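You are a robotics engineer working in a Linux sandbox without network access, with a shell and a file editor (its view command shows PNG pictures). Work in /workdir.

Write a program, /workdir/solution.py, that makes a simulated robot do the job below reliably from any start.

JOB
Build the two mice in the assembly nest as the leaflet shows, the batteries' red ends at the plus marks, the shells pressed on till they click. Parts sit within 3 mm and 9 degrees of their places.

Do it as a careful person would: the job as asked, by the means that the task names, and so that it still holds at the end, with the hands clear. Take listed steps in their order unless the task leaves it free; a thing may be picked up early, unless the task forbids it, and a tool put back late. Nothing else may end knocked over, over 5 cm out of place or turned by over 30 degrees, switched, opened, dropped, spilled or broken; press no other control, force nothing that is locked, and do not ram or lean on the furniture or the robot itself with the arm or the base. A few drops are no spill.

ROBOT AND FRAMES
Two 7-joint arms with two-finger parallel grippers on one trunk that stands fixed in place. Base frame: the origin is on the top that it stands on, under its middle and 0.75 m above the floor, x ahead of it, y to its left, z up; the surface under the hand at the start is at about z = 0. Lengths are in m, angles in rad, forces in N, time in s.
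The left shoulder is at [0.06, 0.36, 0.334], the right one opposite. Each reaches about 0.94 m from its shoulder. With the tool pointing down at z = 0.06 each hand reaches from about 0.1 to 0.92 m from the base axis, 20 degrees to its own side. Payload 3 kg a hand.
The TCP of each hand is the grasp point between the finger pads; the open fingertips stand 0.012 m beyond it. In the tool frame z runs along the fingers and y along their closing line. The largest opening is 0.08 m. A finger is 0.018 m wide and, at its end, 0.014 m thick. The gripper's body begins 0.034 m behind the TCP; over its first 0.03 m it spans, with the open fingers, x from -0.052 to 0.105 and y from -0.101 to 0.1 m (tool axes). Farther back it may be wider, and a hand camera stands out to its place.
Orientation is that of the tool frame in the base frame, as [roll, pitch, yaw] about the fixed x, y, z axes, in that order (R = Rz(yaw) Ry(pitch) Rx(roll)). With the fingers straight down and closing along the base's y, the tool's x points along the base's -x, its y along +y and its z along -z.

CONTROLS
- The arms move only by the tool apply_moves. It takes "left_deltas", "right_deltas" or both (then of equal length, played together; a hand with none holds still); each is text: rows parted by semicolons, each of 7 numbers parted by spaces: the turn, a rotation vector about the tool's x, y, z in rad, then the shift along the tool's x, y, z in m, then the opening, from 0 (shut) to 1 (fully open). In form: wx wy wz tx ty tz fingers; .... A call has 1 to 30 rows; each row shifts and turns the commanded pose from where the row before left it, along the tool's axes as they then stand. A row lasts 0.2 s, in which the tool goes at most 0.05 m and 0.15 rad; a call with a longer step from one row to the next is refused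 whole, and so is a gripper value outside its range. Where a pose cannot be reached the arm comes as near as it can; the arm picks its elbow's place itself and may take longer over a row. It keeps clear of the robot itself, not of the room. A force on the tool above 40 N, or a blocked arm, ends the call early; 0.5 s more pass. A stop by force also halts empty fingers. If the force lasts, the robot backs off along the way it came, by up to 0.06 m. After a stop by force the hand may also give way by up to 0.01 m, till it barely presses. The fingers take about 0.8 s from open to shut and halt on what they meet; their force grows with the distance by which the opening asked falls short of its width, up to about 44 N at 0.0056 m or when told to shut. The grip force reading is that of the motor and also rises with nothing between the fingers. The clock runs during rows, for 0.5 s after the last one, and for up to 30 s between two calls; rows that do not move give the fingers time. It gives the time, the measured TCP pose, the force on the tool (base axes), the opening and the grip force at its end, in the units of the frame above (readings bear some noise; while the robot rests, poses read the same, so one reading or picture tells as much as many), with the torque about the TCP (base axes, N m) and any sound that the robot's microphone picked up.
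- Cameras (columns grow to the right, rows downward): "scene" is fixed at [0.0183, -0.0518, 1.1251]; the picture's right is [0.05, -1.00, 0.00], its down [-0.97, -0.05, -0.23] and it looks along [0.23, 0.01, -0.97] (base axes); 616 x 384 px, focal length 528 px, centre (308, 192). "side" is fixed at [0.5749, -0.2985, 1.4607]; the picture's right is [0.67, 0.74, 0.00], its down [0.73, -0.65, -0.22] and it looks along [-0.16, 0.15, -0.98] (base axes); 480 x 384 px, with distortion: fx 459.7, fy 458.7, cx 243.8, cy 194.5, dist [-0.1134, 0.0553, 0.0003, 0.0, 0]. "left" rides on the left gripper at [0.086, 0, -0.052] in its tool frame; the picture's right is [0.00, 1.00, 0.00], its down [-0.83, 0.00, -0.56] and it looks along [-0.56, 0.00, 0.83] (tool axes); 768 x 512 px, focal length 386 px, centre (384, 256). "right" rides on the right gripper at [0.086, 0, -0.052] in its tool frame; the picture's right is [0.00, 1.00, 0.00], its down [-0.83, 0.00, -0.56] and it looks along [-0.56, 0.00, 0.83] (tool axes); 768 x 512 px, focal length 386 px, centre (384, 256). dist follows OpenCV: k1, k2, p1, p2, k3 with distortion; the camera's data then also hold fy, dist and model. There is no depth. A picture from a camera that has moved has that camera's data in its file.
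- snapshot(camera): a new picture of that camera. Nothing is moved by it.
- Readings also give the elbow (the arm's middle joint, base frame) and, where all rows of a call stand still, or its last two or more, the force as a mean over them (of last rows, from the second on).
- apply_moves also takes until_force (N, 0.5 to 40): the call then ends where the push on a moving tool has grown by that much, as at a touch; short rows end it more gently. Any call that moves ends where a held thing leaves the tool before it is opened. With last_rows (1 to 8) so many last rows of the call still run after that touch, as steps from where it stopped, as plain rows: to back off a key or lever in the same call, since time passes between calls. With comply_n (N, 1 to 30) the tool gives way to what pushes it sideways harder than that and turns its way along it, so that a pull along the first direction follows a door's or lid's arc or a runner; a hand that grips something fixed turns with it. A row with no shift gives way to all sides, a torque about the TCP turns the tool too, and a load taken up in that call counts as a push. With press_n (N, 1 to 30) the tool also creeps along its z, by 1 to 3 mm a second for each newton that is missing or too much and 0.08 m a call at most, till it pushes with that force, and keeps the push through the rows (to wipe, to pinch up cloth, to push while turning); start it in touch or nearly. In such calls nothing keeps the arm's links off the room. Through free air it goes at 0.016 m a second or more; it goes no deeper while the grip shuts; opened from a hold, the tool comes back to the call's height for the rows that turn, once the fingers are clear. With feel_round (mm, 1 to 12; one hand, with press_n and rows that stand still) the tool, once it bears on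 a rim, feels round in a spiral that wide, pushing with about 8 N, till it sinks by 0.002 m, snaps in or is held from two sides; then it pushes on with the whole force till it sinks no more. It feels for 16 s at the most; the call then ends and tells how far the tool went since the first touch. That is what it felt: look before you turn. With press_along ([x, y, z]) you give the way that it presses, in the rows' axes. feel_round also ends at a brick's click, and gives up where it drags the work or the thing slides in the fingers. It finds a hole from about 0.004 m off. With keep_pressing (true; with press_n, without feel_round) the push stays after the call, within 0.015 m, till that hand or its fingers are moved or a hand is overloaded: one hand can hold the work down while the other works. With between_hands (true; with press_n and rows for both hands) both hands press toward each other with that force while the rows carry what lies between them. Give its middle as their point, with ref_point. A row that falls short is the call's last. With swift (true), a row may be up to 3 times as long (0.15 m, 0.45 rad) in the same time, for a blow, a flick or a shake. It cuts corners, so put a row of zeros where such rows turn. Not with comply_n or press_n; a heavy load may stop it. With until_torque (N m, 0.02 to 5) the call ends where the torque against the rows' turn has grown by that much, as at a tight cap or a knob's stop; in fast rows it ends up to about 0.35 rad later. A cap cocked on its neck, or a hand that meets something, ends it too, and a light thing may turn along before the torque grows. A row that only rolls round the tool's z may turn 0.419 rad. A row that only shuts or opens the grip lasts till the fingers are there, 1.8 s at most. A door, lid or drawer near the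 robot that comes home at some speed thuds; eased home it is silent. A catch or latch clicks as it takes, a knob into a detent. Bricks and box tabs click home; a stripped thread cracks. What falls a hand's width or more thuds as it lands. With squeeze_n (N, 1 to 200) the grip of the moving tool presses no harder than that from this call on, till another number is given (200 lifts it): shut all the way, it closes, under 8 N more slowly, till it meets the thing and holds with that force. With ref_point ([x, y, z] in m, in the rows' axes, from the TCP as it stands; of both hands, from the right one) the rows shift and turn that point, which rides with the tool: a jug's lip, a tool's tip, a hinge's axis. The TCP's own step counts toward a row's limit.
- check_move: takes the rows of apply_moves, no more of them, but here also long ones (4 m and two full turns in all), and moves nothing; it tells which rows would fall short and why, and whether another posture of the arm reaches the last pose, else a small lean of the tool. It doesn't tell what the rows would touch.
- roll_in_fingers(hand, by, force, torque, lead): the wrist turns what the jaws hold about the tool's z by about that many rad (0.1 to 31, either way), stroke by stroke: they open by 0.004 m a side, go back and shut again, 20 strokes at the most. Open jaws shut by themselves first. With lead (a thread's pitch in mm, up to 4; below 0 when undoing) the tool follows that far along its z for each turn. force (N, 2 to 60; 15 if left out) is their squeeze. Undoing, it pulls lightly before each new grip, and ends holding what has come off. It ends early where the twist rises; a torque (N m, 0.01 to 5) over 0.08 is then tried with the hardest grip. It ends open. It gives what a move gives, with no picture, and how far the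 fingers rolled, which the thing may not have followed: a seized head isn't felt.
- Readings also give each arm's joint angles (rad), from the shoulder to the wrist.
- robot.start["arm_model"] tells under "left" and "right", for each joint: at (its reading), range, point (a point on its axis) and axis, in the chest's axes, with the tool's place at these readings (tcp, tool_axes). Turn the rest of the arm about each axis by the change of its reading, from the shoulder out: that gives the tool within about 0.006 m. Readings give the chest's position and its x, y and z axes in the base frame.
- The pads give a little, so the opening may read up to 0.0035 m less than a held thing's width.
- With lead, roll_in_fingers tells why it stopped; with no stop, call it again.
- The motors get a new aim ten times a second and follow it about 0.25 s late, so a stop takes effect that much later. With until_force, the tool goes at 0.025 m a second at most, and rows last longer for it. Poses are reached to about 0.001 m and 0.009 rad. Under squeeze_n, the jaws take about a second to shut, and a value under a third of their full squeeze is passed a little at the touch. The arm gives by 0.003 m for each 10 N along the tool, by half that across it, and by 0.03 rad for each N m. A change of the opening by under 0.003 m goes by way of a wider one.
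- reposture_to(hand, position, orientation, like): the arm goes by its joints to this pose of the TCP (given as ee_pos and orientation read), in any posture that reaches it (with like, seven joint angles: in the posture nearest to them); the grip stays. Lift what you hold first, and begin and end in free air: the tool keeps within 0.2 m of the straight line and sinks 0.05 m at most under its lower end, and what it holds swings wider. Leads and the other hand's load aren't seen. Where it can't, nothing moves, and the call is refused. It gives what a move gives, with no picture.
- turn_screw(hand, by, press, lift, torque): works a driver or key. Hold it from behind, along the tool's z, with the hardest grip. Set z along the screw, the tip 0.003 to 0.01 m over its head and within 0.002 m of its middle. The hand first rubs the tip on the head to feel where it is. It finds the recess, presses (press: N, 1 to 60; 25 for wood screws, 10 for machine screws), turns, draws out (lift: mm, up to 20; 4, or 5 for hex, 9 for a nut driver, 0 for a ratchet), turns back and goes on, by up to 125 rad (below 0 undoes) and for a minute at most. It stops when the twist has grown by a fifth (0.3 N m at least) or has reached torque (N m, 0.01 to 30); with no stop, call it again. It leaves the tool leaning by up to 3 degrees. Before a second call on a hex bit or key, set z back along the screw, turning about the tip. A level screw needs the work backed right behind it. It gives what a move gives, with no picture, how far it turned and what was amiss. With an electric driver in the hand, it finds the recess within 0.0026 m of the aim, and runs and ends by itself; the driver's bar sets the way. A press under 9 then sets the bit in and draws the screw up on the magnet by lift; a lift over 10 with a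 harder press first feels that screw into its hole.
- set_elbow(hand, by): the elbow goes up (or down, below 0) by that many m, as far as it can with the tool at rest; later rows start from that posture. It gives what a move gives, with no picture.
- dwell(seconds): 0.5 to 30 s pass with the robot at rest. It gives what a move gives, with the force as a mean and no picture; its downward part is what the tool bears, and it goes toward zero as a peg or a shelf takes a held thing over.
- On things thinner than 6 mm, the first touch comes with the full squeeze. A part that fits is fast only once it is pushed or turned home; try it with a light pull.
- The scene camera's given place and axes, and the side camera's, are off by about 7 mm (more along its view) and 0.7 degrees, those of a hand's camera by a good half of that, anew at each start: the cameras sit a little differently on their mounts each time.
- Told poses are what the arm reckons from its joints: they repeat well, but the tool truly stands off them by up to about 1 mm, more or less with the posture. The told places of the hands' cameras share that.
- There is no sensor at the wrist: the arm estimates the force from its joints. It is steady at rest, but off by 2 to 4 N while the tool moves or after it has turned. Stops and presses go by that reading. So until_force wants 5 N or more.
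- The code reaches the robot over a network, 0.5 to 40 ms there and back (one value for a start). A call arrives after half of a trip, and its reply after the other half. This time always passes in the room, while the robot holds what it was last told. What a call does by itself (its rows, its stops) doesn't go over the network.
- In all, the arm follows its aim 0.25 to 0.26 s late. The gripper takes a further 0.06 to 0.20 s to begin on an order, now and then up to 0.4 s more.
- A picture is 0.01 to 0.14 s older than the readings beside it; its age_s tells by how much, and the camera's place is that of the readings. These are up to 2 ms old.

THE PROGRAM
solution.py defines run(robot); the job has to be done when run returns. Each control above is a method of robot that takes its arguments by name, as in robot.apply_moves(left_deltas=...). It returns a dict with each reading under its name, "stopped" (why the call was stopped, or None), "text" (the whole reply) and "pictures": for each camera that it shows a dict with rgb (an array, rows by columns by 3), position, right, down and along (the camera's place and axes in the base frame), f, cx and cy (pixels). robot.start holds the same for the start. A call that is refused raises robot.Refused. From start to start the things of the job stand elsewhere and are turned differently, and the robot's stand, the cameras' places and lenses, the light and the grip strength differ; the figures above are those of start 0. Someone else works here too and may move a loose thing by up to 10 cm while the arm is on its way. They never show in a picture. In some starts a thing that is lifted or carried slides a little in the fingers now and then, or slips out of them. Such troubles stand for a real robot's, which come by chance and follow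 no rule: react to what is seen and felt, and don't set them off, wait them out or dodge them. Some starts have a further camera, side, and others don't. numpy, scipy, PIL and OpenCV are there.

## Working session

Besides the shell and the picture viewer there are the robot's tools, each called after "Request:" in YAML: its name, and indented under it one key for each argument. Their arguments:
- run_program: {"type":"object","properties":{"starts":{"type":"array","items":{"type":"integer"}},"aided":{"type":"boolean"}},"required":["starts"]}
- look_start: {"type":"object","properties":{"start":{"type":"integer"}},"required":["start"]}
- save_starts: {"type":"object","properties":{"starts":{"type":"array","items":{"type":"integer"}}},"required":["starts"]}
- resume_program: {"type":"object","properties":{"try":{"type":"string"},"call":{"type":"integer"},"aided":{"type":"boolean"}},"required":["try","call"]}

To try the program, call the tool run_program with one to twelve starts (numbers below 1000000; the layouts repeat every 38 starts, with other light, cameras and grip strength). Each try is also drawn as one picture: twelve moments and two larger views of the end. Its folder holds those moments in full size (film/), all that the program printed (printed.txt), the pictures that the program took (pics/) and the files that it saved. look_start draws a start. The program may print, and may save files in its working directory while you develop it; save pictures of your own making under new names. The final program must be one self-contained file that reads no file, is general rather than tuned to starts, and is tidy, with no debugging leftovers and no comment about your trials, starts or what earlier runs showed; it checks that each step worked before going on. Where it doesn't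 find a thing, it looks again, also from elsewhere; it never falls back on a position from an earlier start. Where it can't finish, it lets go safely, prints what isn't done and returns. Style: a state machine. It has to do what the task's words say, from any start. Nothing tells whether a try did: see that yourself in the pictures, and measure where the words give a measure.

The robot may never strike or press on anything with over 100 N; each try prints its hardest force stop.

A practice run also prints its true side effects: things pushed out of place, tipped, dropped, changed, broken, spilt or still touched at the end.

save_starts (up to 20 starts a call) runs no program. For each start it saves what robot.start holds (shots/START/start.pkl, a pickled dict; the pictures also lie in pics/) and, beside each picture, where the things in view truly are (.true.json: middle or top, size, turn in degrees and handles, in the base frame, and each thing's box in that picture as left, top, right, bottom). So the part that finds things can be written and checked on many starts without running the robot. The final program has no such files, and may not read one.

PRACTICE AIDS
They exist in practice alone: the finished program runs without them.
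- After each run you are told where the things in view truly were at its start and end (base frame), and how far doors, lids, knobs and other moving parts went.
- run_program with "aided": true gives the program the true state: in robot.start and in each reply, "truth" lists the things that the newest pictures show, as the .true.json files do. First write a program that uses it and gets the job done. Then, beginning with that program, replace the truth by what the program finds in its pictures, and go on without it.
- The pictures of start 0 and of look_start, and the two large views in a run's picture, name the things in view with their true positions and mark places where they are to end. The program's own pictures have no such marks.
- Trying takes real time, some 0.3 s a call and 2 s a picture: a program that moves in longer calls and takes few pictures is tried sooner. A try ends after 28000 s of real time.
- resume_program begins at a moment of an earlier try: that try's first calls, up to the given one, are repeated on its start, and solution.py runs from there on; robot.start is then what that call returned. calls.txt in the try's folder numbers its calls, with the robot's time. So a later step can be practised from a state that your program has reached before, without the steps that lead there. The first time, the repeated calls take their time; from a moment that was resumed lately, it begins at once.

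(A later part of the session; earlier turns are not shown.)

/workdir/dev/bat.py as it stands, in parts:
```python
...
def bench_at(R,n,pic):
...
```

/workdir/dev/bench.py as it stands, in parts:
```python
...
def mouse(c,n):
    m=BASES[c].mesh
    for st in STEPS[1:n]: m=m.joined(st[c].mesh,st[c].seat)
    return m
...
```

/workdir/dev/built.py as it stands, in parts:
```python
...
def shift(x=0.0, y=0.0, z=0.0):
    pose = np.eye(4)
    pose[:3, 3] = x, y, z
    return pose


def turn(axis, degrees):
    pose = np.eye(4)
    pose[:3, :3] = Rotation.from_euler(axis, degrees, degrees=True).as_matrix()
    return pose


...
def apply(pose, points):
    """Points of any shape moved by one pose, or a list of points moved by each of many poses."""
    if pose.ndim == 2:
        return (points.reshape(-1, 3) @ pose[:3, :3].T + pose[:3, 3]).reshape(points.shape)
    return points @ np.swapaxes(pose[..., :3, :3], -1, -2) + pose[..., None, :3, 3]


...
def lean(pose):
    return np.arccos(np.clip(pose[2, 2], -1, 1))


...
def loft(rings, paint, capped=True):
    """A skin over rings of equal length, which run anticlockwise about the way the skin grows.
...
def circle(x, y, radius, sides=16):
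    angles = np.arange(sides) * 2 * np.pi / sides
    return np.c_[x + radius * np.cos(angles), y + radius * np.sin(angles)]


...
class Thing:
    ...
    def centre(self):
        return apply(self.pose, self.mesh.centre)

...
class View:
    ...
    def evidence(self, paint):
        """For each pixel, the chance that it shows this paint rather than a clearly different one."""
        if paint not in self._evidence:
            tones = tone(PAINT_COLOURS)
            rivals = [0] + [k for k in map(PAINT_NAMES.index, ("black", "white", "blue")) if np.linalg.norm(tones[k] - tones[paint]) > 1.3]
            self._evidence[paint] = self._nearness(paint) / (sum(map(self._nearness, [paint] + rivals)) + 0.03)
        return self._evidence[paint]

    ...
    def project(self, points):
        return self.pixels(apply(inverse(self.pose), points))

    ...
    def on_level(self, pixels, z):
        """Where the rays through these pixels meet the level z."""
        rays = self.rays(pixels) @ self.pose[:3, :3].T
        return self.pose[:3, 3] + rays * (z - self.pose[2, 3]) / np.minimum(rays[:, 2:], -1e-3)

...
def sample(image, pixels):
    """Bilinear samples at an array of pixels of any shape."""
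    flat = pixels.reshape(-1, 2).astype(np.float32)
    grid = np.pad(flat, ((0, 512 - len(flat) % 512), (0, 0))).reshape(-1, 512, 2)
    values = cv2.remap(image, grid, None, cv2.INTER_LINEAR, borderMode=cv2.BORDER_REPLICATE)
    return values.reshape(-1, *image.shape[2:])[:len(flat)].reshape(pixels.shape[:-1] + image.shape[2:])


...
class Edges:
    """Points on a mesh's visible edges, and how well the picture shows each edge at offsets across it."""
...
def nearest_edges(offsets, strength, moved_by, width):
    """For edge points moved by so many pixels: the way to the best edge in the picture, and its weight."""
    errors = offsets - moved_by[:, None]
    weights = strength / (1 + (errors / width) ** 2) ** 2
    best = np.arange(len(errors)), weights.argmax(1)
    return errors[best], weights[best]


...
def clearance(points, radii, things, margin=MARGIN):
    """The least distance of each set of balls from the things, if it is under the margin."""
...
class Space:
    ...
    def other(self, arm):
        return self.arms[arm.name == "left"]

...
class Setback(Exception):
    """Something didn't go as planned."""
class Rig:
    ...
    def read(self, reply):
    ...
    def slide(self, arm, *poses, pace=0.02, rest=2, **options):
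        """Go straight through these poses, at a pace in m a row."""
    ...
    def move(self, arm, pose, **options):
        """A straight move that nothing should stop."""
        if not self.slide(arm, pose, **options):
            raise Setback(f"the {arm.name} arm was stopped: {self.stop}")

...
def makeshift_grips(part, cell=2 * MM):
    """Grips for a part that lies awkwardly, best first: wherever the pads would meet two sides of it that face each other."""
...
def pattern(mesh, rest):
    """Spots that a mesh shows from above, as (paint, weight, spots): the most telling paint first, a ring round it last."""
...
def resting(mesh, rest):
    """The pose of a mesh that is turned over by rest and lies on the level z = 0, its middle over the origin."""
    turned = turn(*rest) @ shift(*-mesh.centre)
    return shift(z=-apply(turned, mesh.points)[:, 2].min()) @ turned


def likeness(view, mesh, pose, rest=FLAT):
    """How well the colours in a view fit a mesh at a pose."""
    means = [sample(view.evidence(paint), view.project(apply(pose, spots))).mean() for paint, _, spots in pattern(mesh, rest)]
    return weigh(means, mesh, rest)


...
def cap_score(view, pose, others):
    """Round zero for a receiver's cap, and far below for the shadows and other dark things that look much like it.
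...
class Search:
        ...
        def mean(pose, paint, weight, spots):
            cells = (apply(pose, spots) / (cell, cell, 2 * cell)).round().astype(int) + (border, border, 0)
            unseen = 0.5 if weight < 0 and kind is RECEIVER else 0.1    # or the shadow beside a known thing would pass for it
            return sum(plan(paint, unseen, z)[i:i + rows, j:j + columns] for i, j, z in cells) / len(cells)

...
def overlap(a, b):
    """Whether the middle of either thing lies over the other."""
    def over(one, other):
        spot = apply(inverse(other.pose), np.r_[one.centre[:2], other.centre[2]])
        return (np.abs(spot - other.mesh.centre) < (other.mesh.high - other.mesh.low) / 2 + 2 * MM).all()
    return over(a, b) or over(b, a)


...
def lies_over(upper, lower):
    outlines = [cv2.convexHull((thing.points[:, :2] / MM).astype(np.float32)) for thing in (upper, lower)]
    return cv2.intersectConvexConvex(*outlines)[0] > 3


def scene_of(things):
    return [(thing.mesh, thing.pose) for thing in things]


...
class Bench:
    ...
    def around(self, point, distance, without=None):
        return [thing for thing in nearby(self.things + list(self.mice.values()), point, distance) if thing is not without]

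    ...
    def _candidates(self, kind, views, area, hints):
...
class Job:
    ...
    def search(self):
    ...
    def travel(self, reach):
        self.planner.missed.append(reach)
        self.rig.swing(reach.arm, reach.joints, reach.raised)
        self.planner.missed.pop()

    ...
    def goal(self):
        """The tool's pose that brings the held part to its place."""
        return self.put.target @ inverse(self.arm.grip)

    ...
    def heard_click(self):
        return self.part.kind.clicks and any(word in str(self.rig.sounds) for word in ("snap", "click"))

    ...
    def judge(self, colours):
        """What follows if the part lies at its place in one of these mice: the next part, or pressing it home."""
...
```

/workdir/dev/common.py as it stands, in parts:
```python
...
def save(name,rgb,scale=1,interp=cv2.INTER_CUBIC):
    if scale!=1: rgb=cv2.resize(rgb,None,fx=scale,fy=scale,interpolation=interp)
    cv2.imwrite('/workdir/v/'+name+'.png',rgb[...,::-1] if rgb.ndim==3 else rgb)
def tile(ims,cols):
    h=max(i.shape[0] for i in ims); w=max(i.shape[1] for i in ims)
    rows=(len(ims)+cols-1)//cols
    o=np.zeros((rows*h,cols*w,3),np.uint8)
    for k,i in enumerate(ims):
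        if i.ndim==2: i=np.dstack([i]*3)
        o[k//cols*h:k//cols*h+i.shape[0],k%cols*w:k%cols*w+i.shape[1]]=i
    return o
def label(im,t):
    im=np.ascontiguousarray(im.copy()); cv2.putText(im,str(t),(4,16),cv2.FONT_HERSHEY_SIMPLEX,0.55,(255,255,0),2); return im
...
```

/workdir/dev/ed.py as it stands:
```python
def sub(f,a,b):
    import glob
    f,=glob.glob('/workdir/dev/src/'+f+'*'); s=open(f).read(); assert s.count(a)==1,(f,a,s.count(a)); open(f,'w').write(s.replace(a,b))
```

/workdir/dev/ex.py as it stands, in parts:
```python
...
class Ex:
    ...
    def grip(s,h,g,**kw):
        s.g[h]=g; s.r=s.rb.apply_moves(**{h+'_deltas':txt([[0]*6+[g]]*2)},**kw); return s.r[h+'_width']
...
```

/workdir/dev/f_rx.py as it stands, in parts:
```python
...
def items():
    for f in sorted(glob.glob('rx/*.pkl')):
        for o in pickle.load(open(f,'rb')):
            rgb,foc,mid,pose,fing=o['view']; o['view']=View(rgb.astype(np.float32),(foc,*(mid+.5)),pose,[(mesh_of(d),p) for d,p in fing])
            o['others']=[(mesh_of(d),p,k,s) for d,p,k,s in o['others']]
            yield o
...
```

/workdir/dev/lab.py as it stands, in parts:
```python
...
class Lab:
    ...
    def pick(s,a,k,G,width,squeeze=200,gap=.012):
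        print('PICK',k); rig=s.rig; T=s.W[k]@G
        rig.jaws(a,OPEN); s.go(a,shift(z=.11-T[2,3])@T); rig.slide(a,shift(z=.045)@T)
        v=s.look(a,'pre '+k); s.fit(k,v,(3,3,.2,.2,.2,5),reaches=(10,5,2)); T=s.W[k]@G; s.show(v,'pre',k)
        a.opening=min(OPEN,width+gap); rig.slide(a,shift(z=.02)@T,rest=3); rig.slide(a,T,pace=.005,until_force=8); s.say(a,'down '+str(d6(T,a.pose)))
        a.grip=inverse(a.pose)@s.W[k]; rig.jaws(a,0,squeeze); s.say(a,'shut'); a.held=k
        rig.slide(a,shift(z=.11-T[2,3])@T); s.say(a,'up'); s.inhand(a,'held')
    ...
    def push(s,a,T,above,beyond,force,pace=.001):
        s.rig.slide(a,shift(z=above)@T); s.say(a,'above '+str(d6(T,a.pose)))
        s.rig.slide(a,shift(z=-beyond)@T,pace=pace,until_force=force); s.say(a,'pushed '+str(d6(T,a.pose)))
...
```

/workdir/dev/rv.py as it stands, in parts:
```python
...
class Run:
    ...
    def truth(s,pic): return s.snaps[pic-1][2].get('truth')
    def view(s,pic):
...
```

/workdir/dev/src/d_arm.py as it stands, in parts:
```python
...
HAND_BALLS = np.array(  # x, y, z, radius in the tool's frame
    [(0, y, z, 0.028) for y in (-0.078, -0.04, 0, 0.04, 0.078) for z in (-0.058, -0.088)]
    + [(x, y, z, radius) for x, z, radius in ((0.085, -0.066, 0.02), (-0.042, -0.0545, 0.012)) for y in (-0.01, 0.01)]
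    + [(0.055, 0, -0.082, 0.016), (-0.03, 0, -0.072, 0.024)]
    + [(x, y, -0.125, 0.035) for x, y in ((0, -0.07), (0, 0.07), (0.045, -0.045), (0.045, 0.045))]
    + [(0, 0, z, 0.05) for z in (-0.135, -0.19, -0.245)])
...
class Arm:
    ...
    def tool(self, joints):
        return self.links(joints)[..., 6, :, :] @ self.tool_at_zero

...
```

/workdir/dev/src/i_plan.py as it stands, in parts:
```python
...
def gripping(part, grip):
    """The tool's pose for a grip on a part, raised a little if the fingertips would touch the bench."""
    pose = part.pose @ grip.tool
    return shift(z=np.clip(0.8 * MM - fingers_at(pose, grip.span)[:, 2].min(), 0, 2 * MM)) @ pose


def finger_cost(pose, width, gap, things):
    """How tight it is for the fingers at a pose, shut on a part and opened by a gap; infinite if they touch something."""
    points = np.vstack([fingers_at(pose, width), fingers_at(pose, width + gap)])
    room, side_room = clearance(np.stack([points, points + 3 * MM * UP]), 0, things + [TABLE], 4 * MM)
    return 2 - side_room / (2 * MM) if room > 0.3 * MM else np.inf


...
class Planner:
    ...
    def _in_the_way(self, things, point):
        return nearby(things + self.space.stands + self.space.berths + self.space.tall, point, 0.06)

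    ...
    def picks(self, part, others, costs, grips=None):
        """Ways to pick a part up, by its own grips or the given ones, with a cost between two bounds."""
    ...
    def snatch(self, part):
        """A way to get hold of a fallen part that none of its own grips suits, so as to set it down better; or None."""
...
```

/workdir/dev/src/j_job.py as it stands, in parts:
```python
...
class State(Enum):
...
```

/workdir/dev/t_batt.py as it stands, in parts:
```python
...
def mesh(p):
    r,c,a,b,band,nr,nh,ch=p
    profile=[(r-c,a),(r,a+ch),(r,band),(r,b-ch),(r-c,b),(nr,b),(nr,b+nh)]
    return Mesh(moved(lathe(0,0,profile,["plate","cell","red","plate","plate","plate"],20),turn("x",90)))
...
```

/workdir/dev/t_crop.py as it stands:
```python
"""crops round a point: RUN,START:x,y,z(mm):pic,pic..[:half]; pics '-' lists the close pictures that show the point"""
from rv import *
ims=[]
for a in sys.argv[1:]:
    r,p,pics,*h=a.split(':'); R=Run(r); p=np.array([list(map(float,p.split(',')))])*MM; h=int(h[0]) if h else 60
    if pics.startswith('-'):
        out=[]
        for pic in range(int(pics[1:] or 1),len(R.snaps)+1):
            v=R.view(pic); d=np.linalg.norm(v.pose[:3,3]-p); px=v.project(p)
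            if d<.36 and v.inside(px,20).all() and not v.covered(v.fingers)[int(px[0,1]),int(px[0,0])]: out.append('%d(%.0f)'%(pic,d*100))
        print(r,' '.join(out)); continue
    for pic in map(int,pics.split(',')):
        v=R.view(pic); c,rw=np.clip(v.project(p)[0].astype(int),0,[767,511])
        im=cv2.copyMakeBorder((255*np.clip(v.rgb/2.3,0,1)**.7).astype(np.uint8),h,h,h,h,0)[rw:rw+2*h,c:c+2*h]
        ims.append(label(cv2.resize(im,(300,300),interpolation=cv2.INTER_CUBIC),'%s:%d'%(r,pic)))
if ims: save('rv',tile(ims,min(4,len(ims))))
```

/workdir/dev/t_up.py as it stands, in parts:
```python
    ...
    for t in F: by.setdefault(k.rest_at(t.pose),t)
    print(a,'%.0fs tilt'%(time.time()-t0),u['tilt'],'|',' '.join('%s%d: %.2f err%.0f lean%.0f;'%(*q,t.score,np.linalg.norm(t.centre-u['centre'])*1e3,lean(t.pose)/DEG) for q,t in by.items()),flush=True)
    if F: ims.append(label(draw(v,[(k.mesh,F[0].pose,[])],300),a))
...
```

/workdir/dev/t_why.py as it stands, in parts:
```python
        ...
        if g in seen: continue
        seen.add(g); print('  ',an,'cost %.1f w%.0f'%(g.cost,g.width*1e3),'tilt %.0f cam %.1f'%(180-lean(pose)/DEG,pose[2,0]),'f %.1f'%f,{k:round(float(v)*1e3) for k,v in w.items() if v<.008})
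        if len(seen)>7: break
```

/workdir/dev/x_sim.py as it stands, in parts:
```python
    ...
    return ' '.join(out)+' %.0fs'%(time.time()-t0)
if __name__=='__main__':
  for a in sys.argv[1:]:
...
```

```bash
cd /workdir/dev; export OMP_NUM_THREADS=1; sed -i "s/'%s%d: %.2f/'%s%s: %.2f/" t_up.py; cat > t_col.py <<'E'
from bat import *
# colours of a fallen part at its true pose found by settle from the truth
for a in sys.argv[1:]:
    r,pic,word,ri=a.split(':'); R=Run(r); pic=int(pic); v=R.view(pic); rig,b=bench_at(R,int(r.split(',')[1]),pic); k=next(k for n,k in KD.items() if word.replace('_',' ') in n)
    mid=v.on_level(v.middle[None],0)[0]; u=min((u for u in R.truth(pic) if u['name']==TN[k.name]),key=lambda u:np.linalg.norm(u['centre']-mid)); rest=(k.rests+k.falls)[int(ri)]
    o=[b.nest]+list(b.mice.values()); best=(0,)
    for yaw in range(0,360,15):
        p=turn('z',yaw)@resting(k.mesh,rest); p=shift(*(u['centre']-apply(p,k.mesh.centre)))@p
        p,s=fit(k.mesh,p,[v],scene_of(o),(4,4,2,5,5,10),(14,4,2))
        if s>best[0]: best=s,p
    s,p=best; g=pattern(k.mesh,rest)
    print(a,u['tilt'],'edge %.2f like %.2f lean %.0f'%(s,likeness(v,k.mesh,p,rest),lean(p)/DEG),(apply(p,k.mesh.centre)-u['centre'])*1e3)
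    for paint,w,sp in g: print('  ',PAINT_NAMES[paint],'%.2f ev %.2f'%(w,sample(v.evidence(paint),v.project(apply(p,sp))).mean()),np.median(sample(v.rgb,v.project(apply(p,sp))),0))
E
(python t_col.py 33,394:138:white_button:1 33,394:102:white_button:1 > /tmp/s1.txt 2>&1 & (python t_col.py 33,395:34:board:1 33,395:34:board:2 33,395:45:board:1; python t_up.py 33,395:34:board 33,395:45:board) > /tmp/s2.txt 2>&1; wait); cat /tmp/s1.txt /tmp/s2.txt
```

```text
33,394:138:white_button:1 159 edge 0.81 like 0.21 lean 159 [ 0.5   0.11 -0.22]
   white 1.00 ev 0.37 [0.97 0.99 1.12]
   white -0.60 ev 0.15 [0.78 0.78 0.79]
33,394:102:white_button:1 159 edge 0.79 like 0.17 lean 159 [0.54 0.15 0.56]
   white 1.00 ev 0.34 [0.95 0.96 1.07]
   white -0.60 ev 0.16 [0.74 0.73 0.73]
33,395:34:board:1 148 edge 0.25 like 0.34 lean 148 [ 0.24 -0.32 -0.2 ]
   green 0.73 ev 0.40 [0.74 1.06 0.9 ]
   black 0.11 ev 0.77 [0.29 0.4  0.35]
   hole 0.08 ev 0.80 [0.37 0.43 0.41]
   cream 0.08 ev 0.05 [0.4  0.61 0.52]
   green -0.60 ev 0.03 [0.94 0.98 1.02]
33,395:34:board:2 148 edge 0.12 like 0.22 lean 179 [-2.53  1.98  0.7 ]
   green 0.89 ev 0.36 [0.72 1.04 0.88]
   hole 0.11 ev 0.06 [0.75 1.07 0.91]
   green -0.60 ev 0.03 [1.07 1.09 1.21]
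33,395:45:board:1 148 edge 0.19 like 0.38 lean 148 [ 0.21 -0.45  0.14]
   green 0.73 ev 0.42 [0.7  1.02 0.88]
   black 0.11 ev 0.77 [0.34 0.45 0.41]
   hole 0.08 ev 0.81 [0.32 0.37 0.39]
   cream 0.08 ev 0.08 [0.54 0.69 0.63]
   green -0.60 ev 0.04 [0.85 0.9  0.95]
33,395:34:board 8s tilt 148 | y-148: 0.59 err1 lean148; y123: 0.45 err17 lean115; y180: 0.43 err7 lean163; xy(-134, -8): 0.39 err8 lean133; xy(134, -8): 0.35 err6 lean134; y0: 0.25 err2 lean0;
33,395:45:board 17s tilt 148 | y-148: 0.56 err1 lean149; y180: 0.48 err8 lean164; xy(-134, -8): 0.44 err8 lean134; xy(134, -8): 0.43 err6 lean134; y123: 0.40 err21 lean107; y0: 0.29 err3 lean0;
```

```bash
cd /workdir/dev; export OMP_NUM_THREADS=1; cat > t_sn.py <<'E'
from bat import *
def setup(a):
    r,pic,word=a.split(':'); R=Run(r); pic=int(pic); rig,b=bench_at(R,int(r.split(',')[1]),pic); k=next(k for n,k in KD.items() if word.replace('_',' ') in n)
    f=[f for f in R.fits if f[0]==pic and f[2]==k.name][0]; part=Thing(k.mesh,f[4],k); b.things.append(part); b.upset.add(k)
    for x in rig.arms: x.joints=x.rest
    return rig,b,part
if __name__=='__main__':
  for a in sys.argv[1:]:
    rig,b,part=setup(a); P=Planner(rig.space,b); o=b.around(part.centre,.3,part); close=P._in_the_way(o,part.centre); t=time.time()
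    for name,G in (('own',part.kind.grips),('make',makeshift_grips(part))):
        G=[g for g in G if lean(part.pose@g.tool)>LEVEL]; free=[g for g in G if np.isfinite(finger_cost(gripping(part,g),g.span,.006,close))]; f3=[g for g in G if np.isfinite(finger_cost(gripping(part,g),g.span,.003,close))]
        print(a,name,len(G),'finger-free',len(free),len(f3),'posed',len(P.picks(part,o,(0,99),free)) if free else 0,'%.0fs'%(time.time()-t))
        for g in f3[:4]:
            p=gripping(part,g); print('    ',g.tool[:3,3]*1e3,'tilt %.0f'%(180-lean(p)/DEG),'hand room %.1f'%(1e3*clearance(apply(p,HAND_BALLS[:,:3]),HAND_BALLS[:,3],o)))
    p=P.snatch(part); print('snatch',p and (p.cost,p.push is not None and p.push[:3,3]*1e3))
E
(python t_sn.py 33,405:75:battery > /tmp/s1.txt 2>&1 & python t_sn.py 33,403:72:battery > /tmp/s2.txt 2>&1; wait); cat /tmp/s1.txt /tmp/s2.txt; grep -n -B1 -A8 "^HAND_BALLS" src/d_arm.py
```

```text
Traceback (most recent call last):
  File "/workdir/dev/t_sn.py", line 9, in <module>
    rig,b,part=setup(a); P=Planner(rig.space,b); o=b.around(part.centre,.3,part); close=P._in_the_way(o,part.centre); t=time.time()
               ~~~~~^^^
  File "/workdir/dev/t_sn.py", line 4, in setup
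    f=[f for f in R.fits if f[0]==pic and f[2]==k.name][0]; part=Thing(k.mesh,f[4],k); b.things.append(part); b.upset.add(k)
      ~~~~~~~~~~~~~~~~~~~~~~~~~~~~~~~~~~~~~~~~~~~~~~~~~^^^
IndexError: list index out of range
Traceback (most recent call last):
  File "/workdir/dev/t_sn.py", line 9, in <module>
    rig,b,part=setup(a); P=Planner(rig.space,b); o=b.around(part.centre,.3,part); close=P._in_the_way(o,part.centre); t=time.time()
               ~~~~~^^^
  File "/workdir/dev/t_sn.py", line 4, in setup
    f=[f for f in R.fits if f[0]==pic and f[2]==k.name][0]; part=Thing(k.mesh,f[4],k); b.things.append(part); b.upset.add(k)
      ~~~~~~~~~~~~~~~~~~~~~~~~~~~~~~~~~~~~~~~~~~~~~~~~~^^^
IndexError: list index out of range
8-
9:HAND_BALLS = np.array(  # x, y, z, radius in the tool's frame
10-    [(0, y, z, 0.028) for y in (-0.078, -0.04, 0, 0.04, 0.078) for z in (-0.058, -0.088)]
11-    + [(x, y, z, radius) for x, z, radius in ((0.085, -0.066, 0.02), (-0.042, -0.0545, 0.012)) for y in (-0.01, 0.01)]
12-    + [(0.055, 0, -0.082, 0.016), (-0.03, 0, -0.072, 0.024)]
13-    + [(x, y, -0.125, 0.035) for x, y in ((0, -0.07), (0, 0.07), (0.045, -0.045), (0.045, 0.045))]
14-    + [(0, 0, z, 0.05) for z in (-0.135, -0.19, -0.245)])
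15-
16-
17-def angle_about(axis, start, end):
```

```bash
cd /workdir/dev; export OMP_NUM_THREADS=1; python - <<'E'
s=open('t_sn.py').read()
s=s.replace("f=[f for f in R.fits if f[0]==pic and f[2]==k.name][0]; part=Thing(k.mesh,f[4],k); b.things.append(part); b.upset.add(k)",
"b.upset.add(k); v=R.view(pic); mid=v.on_level(v.middle[None],0)[0]; part=max(b._candidates(k,[v],np.array([mid[:2]-.08,mid[:2]+.08]),[]),key=lambda t:t.score); b.things.append(part); print(part.centre*1e3,part.score,lean(part.pose)/DEG)")
open('t_sn.py','w').write(s)
E
(python t_sn.py 33,405:75:battery > /tmp/s1.txt 2>&1 & python t_sn.py 33,403:72:battery > /tmp/s2.txt 2>&1; wait); cat /tmp/s1.txt /tmp/s2.txt; sed -n 1,70p trace_run.py | grep -n "fits\|index" | cut -c1-220
```

```text
[315.99  30.91  38.21] 1.2065524944122312 114.30594801488857
33,405:75:battery own 25 finger-free 4 4 posed 2 1s
     [-6.04  0.   -3.58] tilt 62 hand room 22.2
     [-7.56  0.   -4.17] tilt 46 hand room 25.0
     [-6.04  0.   -3.58] tilt 62 hand room 22.2
     [-7.56  0.   -4.17] tilt 46 hand room 25.0
33,405:75:battery make 1244 finger-free 409 424 posed 369 11s
     [-28.07  -0.42  10.26] tilt 0 hand room 25.0
     [-29.72  -0.41  13.91] tilt 0 hand room 25.0
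     [-21.13  -0.32   4.62] tilt 0 hand room 25.0
     [-28.42  -0.42   1.32] tilt 0 hand room 25.0
snatch (np.float64(4.183344184223606), False)
[409.92  50.3   28.33] 1.005665842201241 24.45420541679977
33,403:72:battery own 140 finger-free 21 27 posed 22 2s
     [-9.5  -1.7  18.35] tilt 20 hand room 4.2
     [-8.93 -1.8  19.2 ] tilt 33 hand room -3.8
     [-10.07   0.    14.35] tilt 17 hand room 0.9
     [-10.07   1.8   19.2 ] tilt 23 hand room 0.9
33,403:72:battery make 1595 finger-free 207 221 posed 182 11s
     [-6.68 -1.57 11.61] tilt 0 hand room 14.1
     [-7.91 -0.47  7.97] tilt 0 hand room 10.2
     [-9.15  0.65  4.33] tilt 0 hand room 6.2
     [-1.64 -2.31 14.07] tilt 0 hand room 18.1
snatch (np.float64(3.8681474694452813), False)
1:"""logging wrapper: trace.txt, rec.pkl (calls+replies), fits.pkl (what was fitted in which picture)"""
21:    f=open(out+'/trace.txt','w'); T0=time.time(); fits=[]; cur=['']; setbacks=[]
31:    def keep(tag,t,view,others=()): fits.append((rec.pics,cur[0]+' '+tag,t.kind.name,t.mesh if t in job.bench.mice.values() else None,t.pose.copy(),view.pose,job.arm.pose,job.arm.width,[(o.kind.name,o.pose.copy()) for
48:                elif name=='plan' and job.pick: log('   pick',job.pick.arm.name,'grip %d cost %.1f total %.1f gap %.0f'%(job.part.kind.grips.index(job.pick.grip),job.pick.grip.cost,job.pick.cost,job.pick.gap*1e3),job.
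61:        pickle.dump(fits,open(out+'/fits.pkl','wb'))
```

```bash
cd /workdir/dev; export OMP_NUM_THREADS=1; sed -i "s/k=next(k for n,k in KD.items() if word.replace('_',' ') in n)/k=KD.get(word) or next(k for n,k in KD.items() if word.replace('_',' ') in n)/" t_sn.py t_up.py t_col.py; sed -i "s/job.part.kind.grips.index(job.pick.grip)/(job.part.kind.grips+[job.pick.grip]).index(job.pick.grip)/" trace_run.py; (python t_sn.py 33,405:75:battery > /tmp/s1.txt 2>&1 & python t_sn.py 33,403:72:battery > /tmp/s2.txt 2>&1; wait); cat /tmp/s1.txt /tmp/s2.txt
```

```text
[367.2   57.39  10.47] 1.5060006073341476 1.6480695780232262
33,405:75:battery own 400 finger-free 0 0 posed 0 3s
33,405:75:battery make 1780 finger-free 0 0 posed 0 12s
snatch None
[385.12  62.74  11.11] 1.3367340218204387 0.47062595188812595
33,403:72:battery own 400 finger-free 0 0 posed 0 3s
33,403:72:battery make 1374 finger-free 0 0 posed 0 11s
snatch None
```

```bash
cd /workdir/dev; export OMP_NUM_THREADS=1; cat > e1.py <<'E'
from ed import sub
sub('h_','''for other in others if lies_over(best, other)):''','''for other in others if lies_over(best, other) and best.centre[2] > other.pose[2, 3]):''')
sub('h_','''    if kind is RECEIVER:
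        return cap_score(view, pose, others)
''','''    if kind is RECEIVER:
        seated = any(gap(other.pose @ kind.seat, pose)[0] < 1.5 * MM for other in others if other.kind in BASES.values())
        return 0 if seated else cap_score(view, pose, others)
''')
sub('h_','''                if thing.score > thing.kind.least and wanted[thing.kind] > 0 and not any(overlap(thing, other) for other in self.of(*tier)):
''','''                clash = lies_over if thing.kind is RECEIVER else overlap
                if thing.score > thing.kind.least and wanted[thing.kind] > 0 and not any(clash(thing, other) for other in self.of(*tier)):
''')
sub('j_','''        state = (self.heard_click() or part.score > 0.3) and self.judge([put.colour])
''','''        shows = self.heard_click() or part.score > 0.3 or part.score + likeness(view, part.mesh, part.pose) > 0.7
        state = shows and self.judge([put.colour])
''')
sub('j_','''        self.travel(put)
        rig.move(arm, shift(z=self.part.kind.hover) @ self.goal(), until_force=10)
''','''        self.travel(put)
        if not rig.slide(arm, shift(z=self.part.kind.hover) @ self.goal(), until_force=10):
            self.tries += 2
            raise Setback(f"the {self.part.kind.name} met something above its place")
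''')
sub('a_','''    "rubber": (0.7, 0.72, 0.78),''','''    "mint": (0.72, 1.04, 0.88), "dim white": (1.08, 1.1, 1.24), "dim blue": (0.38, 0.62, 1.12),
    "rubber": (0.7, 0.72, 0.78),''')
sub('b_','''box(0, 0, 40.8, 35.7, 0, 1.4, "green")''','''box(0, 0, 40.8, 35.7, 0, 1.4, ["mint", "green"])''')
sub('a_','''    A list of paints names one for each band; the caps take the outer two.''','''    A list of paints names one for each band; the caps take its first and its last.''')
sub('b_','''        return loft([(rings[0] + rings[0][::-1]) / 2] + rings, paint, capped=False)
''','''        (points, faces, _), = loft([(rings[0] + rings[0][::-1]) / 2] + rings, paint, capped=False)
        inside = (faces % len(rings[0]) >= len(sections[0])).all(1) & (faces >= len(rings[0])).all(1)
        return [(points, faces, np.where(inside, "dim " + paint, paint).tolist())]
''')
E
python e1.py; (python t_sn.py 33,405:75:battery 33,403:72:battery > /tmp/s1.txt 2>&1 & (python t_col.py 33,394:138:white_button:1 33,395:34:board:1; python t_up.py 33,395:34:board 33,395:45:board 33,394:102:white_button ) > /tmp/s2.txt 2>&1; wait); cat /tmp/s1.txt /tmp/s2.txt; python - <<'E'
import glob,re
for f in sorted(glob.glob('/workdir/runs/0[2-3]*/trace.txt')):
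    L=[l for l in open(f) if re.search(r'(shell|cover|board).*pic \d+ T.*tilt +1[3-8]\d',l) and 'refit' in l]
    if L: print(f.split('/')[3],[(re.search(r'refit (\D+)\[',l)[1].strip(),re.search(r'pic (\d+)',l)[1],l.split('tilt')[-1].strip()) for l in L][:4])
E
```

```text
[367.21  57.39  13.47] 1.5060006073341476 1.6480695780232262
33,405:75:battery own 400 finger-free 15 15 posed 12 3s
     [  0.  -12.    8.6] tilt 2 hand room 9.9
     [ -0.37 -11.56   9.45] tilt 15 hand room 5.0
     [  0.37 -12.44   9.45] tilt 13 hand room 3.2
     [ -0.1  -11.88   9.6 ] tilt 25 hand room -4.6
33,405:75:battery make 1780 finger-free 6 6 posed 0 13s
     [ -0.29 -26.    10.04] tilt 0 hand room -3.3
     [  0.79 -22.21   9.94] tilt 0 hand room -0.0
     [  1.54 -27.08   8.57] tilt 22 hand room -7.3
     [ -2.1  -27.2    8.58] tilt 22 hand room 4.4
snatch None
[385.12  62.76  12.61] 1.3367340218204387 0.47062595188812595
33,403:72:battery own 400 finger-free 0 0 posed 0 3s
33,403:72:battery make 1374 finger-free 0 0 posed 0 10s
snatch None
33,394:138:white_button:1 159 edge 0.73 like 0.39 lean 160 [0.37 0.1  0.13]
   dim white 0.72 ev 0.54 [0.92 0.92 1.03]
   white 0.28 ev 0.49 [1.17 1.18 1.28]
   dim white -0.60 ev 0.23 [0.78 0.78 0.79]
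33,395:34:board:1 148 edge 0.47 like 0.64 lean 148 [ 0.27 -0.33  0.18]
   mint 0.73 ev 0.77 [0.74 1.06 0.9 ]
   black 0.11 ev 0.78 [0.27 0.36 0.32]
   hole 0.08 ev 0.79 [0.37 0.42 0.42]
   cream 0.08 ev 0.04 [0.37 0.61 0.5 ]
   mint -0.60 ev 0.12 [0.94 0.98 1.02]
33,395:34:board 18s tilt 148 | y-148: 1.11 err1 lean148; y180: 0.88 err6 lean157; xy(134, -8): 0.79 err13 lean152; xy(-134, -8): 0.77 err12 lean151; y123: 0.75 err10 lean137; y0: 0.25 err2 lean0;
33,395:45:board 21s tilt 148 | y-148: 0.99 err1 lean149; y180: 0.84 err6 lean160; y123: 0.75 err16 lean126; xy(-134, -8): 0.71 err13 lean140; xy(134, -8): 0.70 err11 lean153; y0: 0.29 err3 lean0;
33,394:102:white_button 27s tilt 159 | y164: 1.13 err1 lean159;
```

```bash
cd /workdir/dev; export OMP_NUM_THREADS=1; cat > e1.py <<'E'
from ed import sub
sub('i_','''    def picks(self, part, others, costs, grips=None):
        """Ways to pick a part up, by its own grips or the given ones, with a cost between two bounds."""
        reaches, close = [], self._in_the_way(others, part.centre)
''','''    def _way_out(self, part):
        """The least shift that draws a fallen part from under the rim of a mouse, or None if it can be lifted as it lies."""
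        roofs = [mouse for mouse in self.bench.mice.values() if mouse.pose[2, 3] > part.centre[2] and lies_over(part, mouse)]
        for distance, angle in itertools.product(range(2, 24, 2) if roofs else (), range(0, 360, 30)):
            way = turn("z", angle)[:3, 0] * MM
            drawn = replace(part, pose=shift(*way * distance) @ part.pose)
            if not lies_over(drawn, roofs[0]) and clearance(drawn.points + 2 * MM * UP, 0, [self.bench.nest]) > 0:
                return shift(*way * (distance + 3))
        return None

    def picks(self, part, others, costs, grips=None):
        """Ways to pick a part up, by its own grips or the given ones, with a cost between two bounds."""
        reaches, close, push = [], self._in_the_way(others, part.centre), self._way_out(part)
''')
sub('i_','''cost + grip.cost + self.spoilt[arm, grip], gap, grip=grip)''','''cost + grip.cost + self.spoilt[arm, grip], gap, grip=grip, push=push)''')
sub('i_','''# the motion that follows, if the part is pushed''','''# the level motion that follows, if the part is pushed or drawn out''')
sub('j_','''        rig.move(arm, shift(z=pick.rise) @ pose)
        return State.INSPECT''','''        if pick.push is not None:
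            rig.slide(arm, pick.push @ pose, pace=0.002, until_force=10)
        rig.move(arm, shift(z=pick.rise) @ arm.aim)
        return State.INSPECT''')
E
python e1.py; grep -n "pose" src/j_job.py | sed -n '/gripping/,/pick.rise/p' | head -20; sed -i 's/    p=P.snatch(part);/    p=P.fetch(part,["white"]) or P.snatch(part);/' t_sn.py; cat t_wheel.py; (python t_sn.py 33,405:75:battery | tail -1 > /tmp/s1.txt 2>&1 & python t_up.py 32,390:47:wheel 32,390:96:wheel 32,391:70:wheel 32,392:71:wheel 32,392:120:wheel > /tmp/s2.txt 2>&1; wait); cat /tmp/s1.txt /tmp/s2.txt; python t_crop.py 32,390:365,-38,38:47,50,51,96:50 32,391:373,33,18:70:50 32,392:299,-72,18:71,120,121:50
```

```text
259:        pose = gripping(part, pick.grip)
261:        rig.move(arm, shift(z=0.028) @ pose, rest=4, until_force=10)
262:        rig.slide(arm, pose, pace=0.004, until_force=7)
263:        if arm.pose[2, 3] > pose[2, 3] + 0.002:
264:            raise Setback(f"the fingers stopped {(arm.pose[2, 3] - pose[2, 3]) / MM:.0f} mm above the {part.kind.name}")
276:        arm.grip = pose_of(step_of(inverse(arm.pose) @ part.pose @ pick.grip.tool) * (1, 0, 1, 0, 1, 0)) @ nominal
282:            rig.slide(arm, pick.push @ pose, pace=0.002, until_force=10)
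292:        others, axes = scene_of(self.bench.around(apply(arm.pose @ before, part.mesh.centre), 0.15)), arm.pose[:3, :3]
295:            pose, score = fit(part.mesh, arm.pose @ slip @ before, [view], others, slack, reaches, axes)
296:            grip = upright(part.kind, inverse(arm.pose) @ pose, -UP)
303:        part.pose = arm.pose @ arm.grip
318:        """The tool's pose that brings the held part to its place."""
342:            aim = shift(*0.7 * (arm.aim - arm.pose)[:2, 3]) @ aim
347:            return arm.pose[2, 3] - goal[2, 3]
350:            rig.slide(arm, shift(z=-0.015) @ arm.pose, pace=0.001, rest=0, until_force=22)
352:            rig.slide(arm, shift(z=-height() - 0.004) @ arm.pose, pace=0.001, rest=0, until_force=9)
365:        push = arm.pose[2, 3] - arm.aim[2, 3]
368:        self.part.pose = arm.pose @ arm.grip
376:        part.pose = put.target
380:        if lean(part.pose) > 3 * DEG:
from t_wheel0 import *
def bench_for(R,n,pic):
    rig,b=found(n%38); T=R.truth(pic)
    for k in [*BASES.values(),BOARD]:
        for t in b.of(k): b.things.remove(t); b.built.append(t)
    for c,k in BASES.items(): b.mice[c]=Thing(k.mesh.joined(BOARD.mesh,BOARD.seat),b.nest.pose@k.seat,k)
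    return b
for r in sys.argv[1:]:
  C=cases([r],'wheel','scroll wheel'); 
  for _,pic,R,t in C[:3]+C[3::6]:
    v=R.view(pic); c=np.array(t['centre']); d=np.linalg.norm(v.pose[:3,3]-c)
    if v.covered(v.fingers)[tuple(v.project(c[None])[0].astype(int)[::-1])] or d>.33: continue
    b=bench_for(R,int(r.split(',')[1]),pic); b.upset.add(WHEEL); t0=time.time()
    W=b.of(WHEEL); b.things=[x for x in b.things if x not in W]; p=v.on_level(v.middle[None],0)[0][:2]
    F=b._candidates(WHEEL,[v],np.clip(b.area(WHEEL),p-.25,p+.25),[])
    good=[f for f in F if np.linalg.norm(f.centre-c)<.004]; bad=[f for f in F if np.linalg.norm(f.centre-c)>.012 and not coincides(f,W) and abs(f.centre[2]-.045)>.001]
    bad.sort(key=lambda f:-f.score)
    print(r,pic,'d%.0f %.0fs'%(d*1e3,time.time()-t0),'true %.2f'%max([f.score for f in good],default=0),'#%s'%[i for i,f in enumerate(F) if f in good],'false',['%.2f'%f.score for f in bad[:3]],((bad[0].centre-b.nest.pose[:3,3])*1e3).round() if bad else '')
snatch (np.float64(11.826723837036482), array([ -0., -11.,   0.]))
32,390:47:wheel 7s tilt 9 | y0: 0.51 err2 lean0; x55: 0.14 err21 lean55;
32,390:96:wheel 7s tilt 9 | 
32,391:70:wheel 8s tilt 9 | y0: 0.39 err1 lean0;
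32,392:71:wheel 7s tilt 9 | 
32,392:120:wheel 9s tilt 9 | y0: 0.75 err1 lean0; x55: 0.63 err5 lean40;
```

View /workdir/v/rv.png

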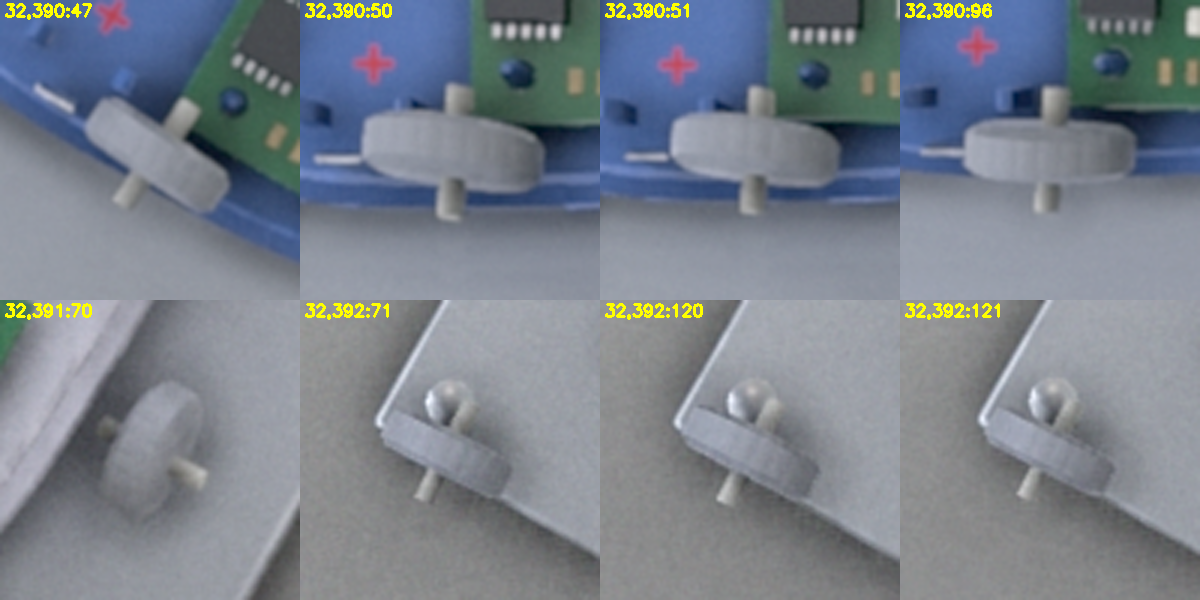

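```bash
cd /workdir/dev; export OMP_NUM_THREADS=1; python t_col.py 32,390:47:wheel:0 32,390:50:wheel:0 32,390:96:wheel:0 32,391:70:wheel:0 32,392:71:wheel:0 32,392:120:wheel:0; cat both.sh t_find.py | head -40; (./both.sh t_find.py $(seq 0 37) > /tmp/find.txt 2>&1 &)
```

```text
32,390:47:wheel:0 9 edge 0.30 like 0.24 lean 0 [0.31 0.1  0.02]
   tyre 0.68 ev 0.52 [0.94 0.98 1.1 ]
   cream 0.32 ev 0.18 [0.98 0.99 0.98]
   tyre -0.60 ev 0.29 [0.44 0.63 1.06]
32,390:50:wheel:0 9 edge 0.42 like 0.25 lean 1 [0.14 0.02 0.07]
   tyre 0.68 ev 0.53 [0.98 1.04 1.2 ]
   cream 0.32 ev 0.13 [0.91 0.93 0.95]
   tyre -0.60 ev 0.24 [0.65 0.71 0.98]
32,390:96:wheel:0 9 edge 0.31 like 0.24 lean 1 [0.06 0.39 0.18]
   tyre 0.68 ev 0.55 [0.99 1.05 1.21]
   cream 0.32 ev 0.16 [0.95 0.97 1.  ]
   tyre -0.60 ev 0.31 [0.69 0.7  1.12]
32,391:70:wheel:0 9 edge 0.33 like 0.06 lean 0 [-0.07  0.06 -0.  ]
   tyre 0.68 ev 0.49 [0.98 1.   1.09]
   cream 0.32 ev 0.14 [0.94 0.95 0.93]
   tyre -0.60 ev 0.52 [1.09 1.11 1.2 ]
32,392:71:wheel:0 9 edge 0.55 like 0.15 lean 0 [-0.83 -0.15 -0.12]
   tyre 0.68 ev 0.51 [0.96 1.02 1.12]
   cream 0.32 ev 0.18 [0.95 0.96 0.97]
   tyre -0.60 ev 0.43 [0.95 0.95 0.96]
32,392:120:wheel:0 9 edge 0.60 like 0.16 lean 0 [-0.43 -0.18 -0.11]
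   tyre 0.68 ev 0.50 [0.93 0.96 1.06]
   cream 0.32 ev 0.23 [1.06 1.08 1.09]
   tyre -0.60 ev 0.42 [0.94 0.93 0.94]
#!/bin/bash
# usage: both.sh script args... : runs halves in parallel
export OMP_NUM_THREADS=1 OPENBLAS_NUM_THREADS=1; s=$1; shift; A=("$@"); h=$(( (${#A[@]}+1)/2 ))
python $s "${A[@]:0:$h}" > /tmp/a.txt 2>&1 & python $s "${A[@]:$h}" > /tmp/b.txt 2>&1; wait; cat /tmp/a.txt /tmp/b.txt
from off import *
def report(n,known,t):
    TR=truths(n); out=[]
    for th in known:
        c=th.centre; cand=[u for u in TR if u['name']==TN.get(th.kind.name)]; e=''
        if cand:
            u=min(cand,key=lambda u:np.hypot(*(c[:2]-u['centre'][:2]))); d=np.hypot(*(c[:2]-u['centre'][:2]))/MM; dy=(np.degrees(np.arctan2(-th.pose[0,1],th.pose[1,1]))-90-u['yaw']+180)%360-180
            if th.kind in(HOLDER,RECEIVER,WHEEL): dy=(dy+90)%180-90
            if d>7 or abs(dy)>15: e=' !%.0fmm %.0fdeg(%.2f,%.2f)t%d'%(d,dy,c[0],c[1],u['tilt'])
        if e or th.score<th.kind.least+.25: out.append('%s %.2f%s'%(''.join(w[:3] for w in th.kind.name.split()),th.score,e))
    for u in TR:
        if u['name'] in TN.values() and u['centre'][1]<.61 and not any(TN.get(t.kind.name)==u['name'] and np.hypot(*(t.centre[:2]-u['centre'][:2]))<.03 for t in known): out.append('MISS %s %s'%(u['name'],u['centre']))
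    if out or len(known)!=18: print(n,len(known),'%.0fs'%t,'; '.join(out),flush=True)
if __name__=='__main__':
  for n in map(int,sys.argv[1:]):
    t0=time.time(); rig,views=prep(n); b=Bench(rig.space); known=b.scan(views); report(n,known,time.time()-t0)
    pickle.dump([(t.kind.name,t.pose,t.score) for t in known],open(f'/workdir/survey/found{n}.pkl','wb'))
```

```bash
cd /workdir/dev; export OMP_NUM_THREADS=1; cat >> t_col.py <<'E'
    IM=globals().setdefault('IM',[]); e=Edges(v,k.mesh,p,scene_of(o)+v.fingers,2); w=nearest_edges(e.offsets,e.strength,np.zeros(len(e.pixels)),2.)[1]
    c=v.project(apply(p,k.mesh.centre)[None])[0].astype(int); h=int(k.mesh.radius*v.focal/np.linalg.norm(v.pose[:3,3]-p[:3,3])*1.1); z=400/(2*h)
    im=cv2.resize(cv2.copyMakeBorder((255*np.clip(v.rgb/2.3,0,1)**.7).astype(np.uint8),h,h,h,h,0)[c[1]:c[1]+2*h,c[0]:c[0]+2*h],(400,400),interpolation=cv2.INTER_CUBIC)
    for q,x,wo in zip((e.pixels-c+h+.5)*z,w,e.worth): cv2.circle(im,tuple(q.astype(int).tolist()),int(1+4*wo),(int(255*(1-x)),int(255*x),0),-1)
    IM.append(label(im,a))
save('rv',tile(IM,3))
E
python t_col.py 32,390:47:wheel:0 32,390:50:wheel:0 32,391:70:wheel:0 32,392:71:wheel:0 33,395:34:board:1 33,395:45:board:1 >/dev/null
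```

```text
(no output)
```

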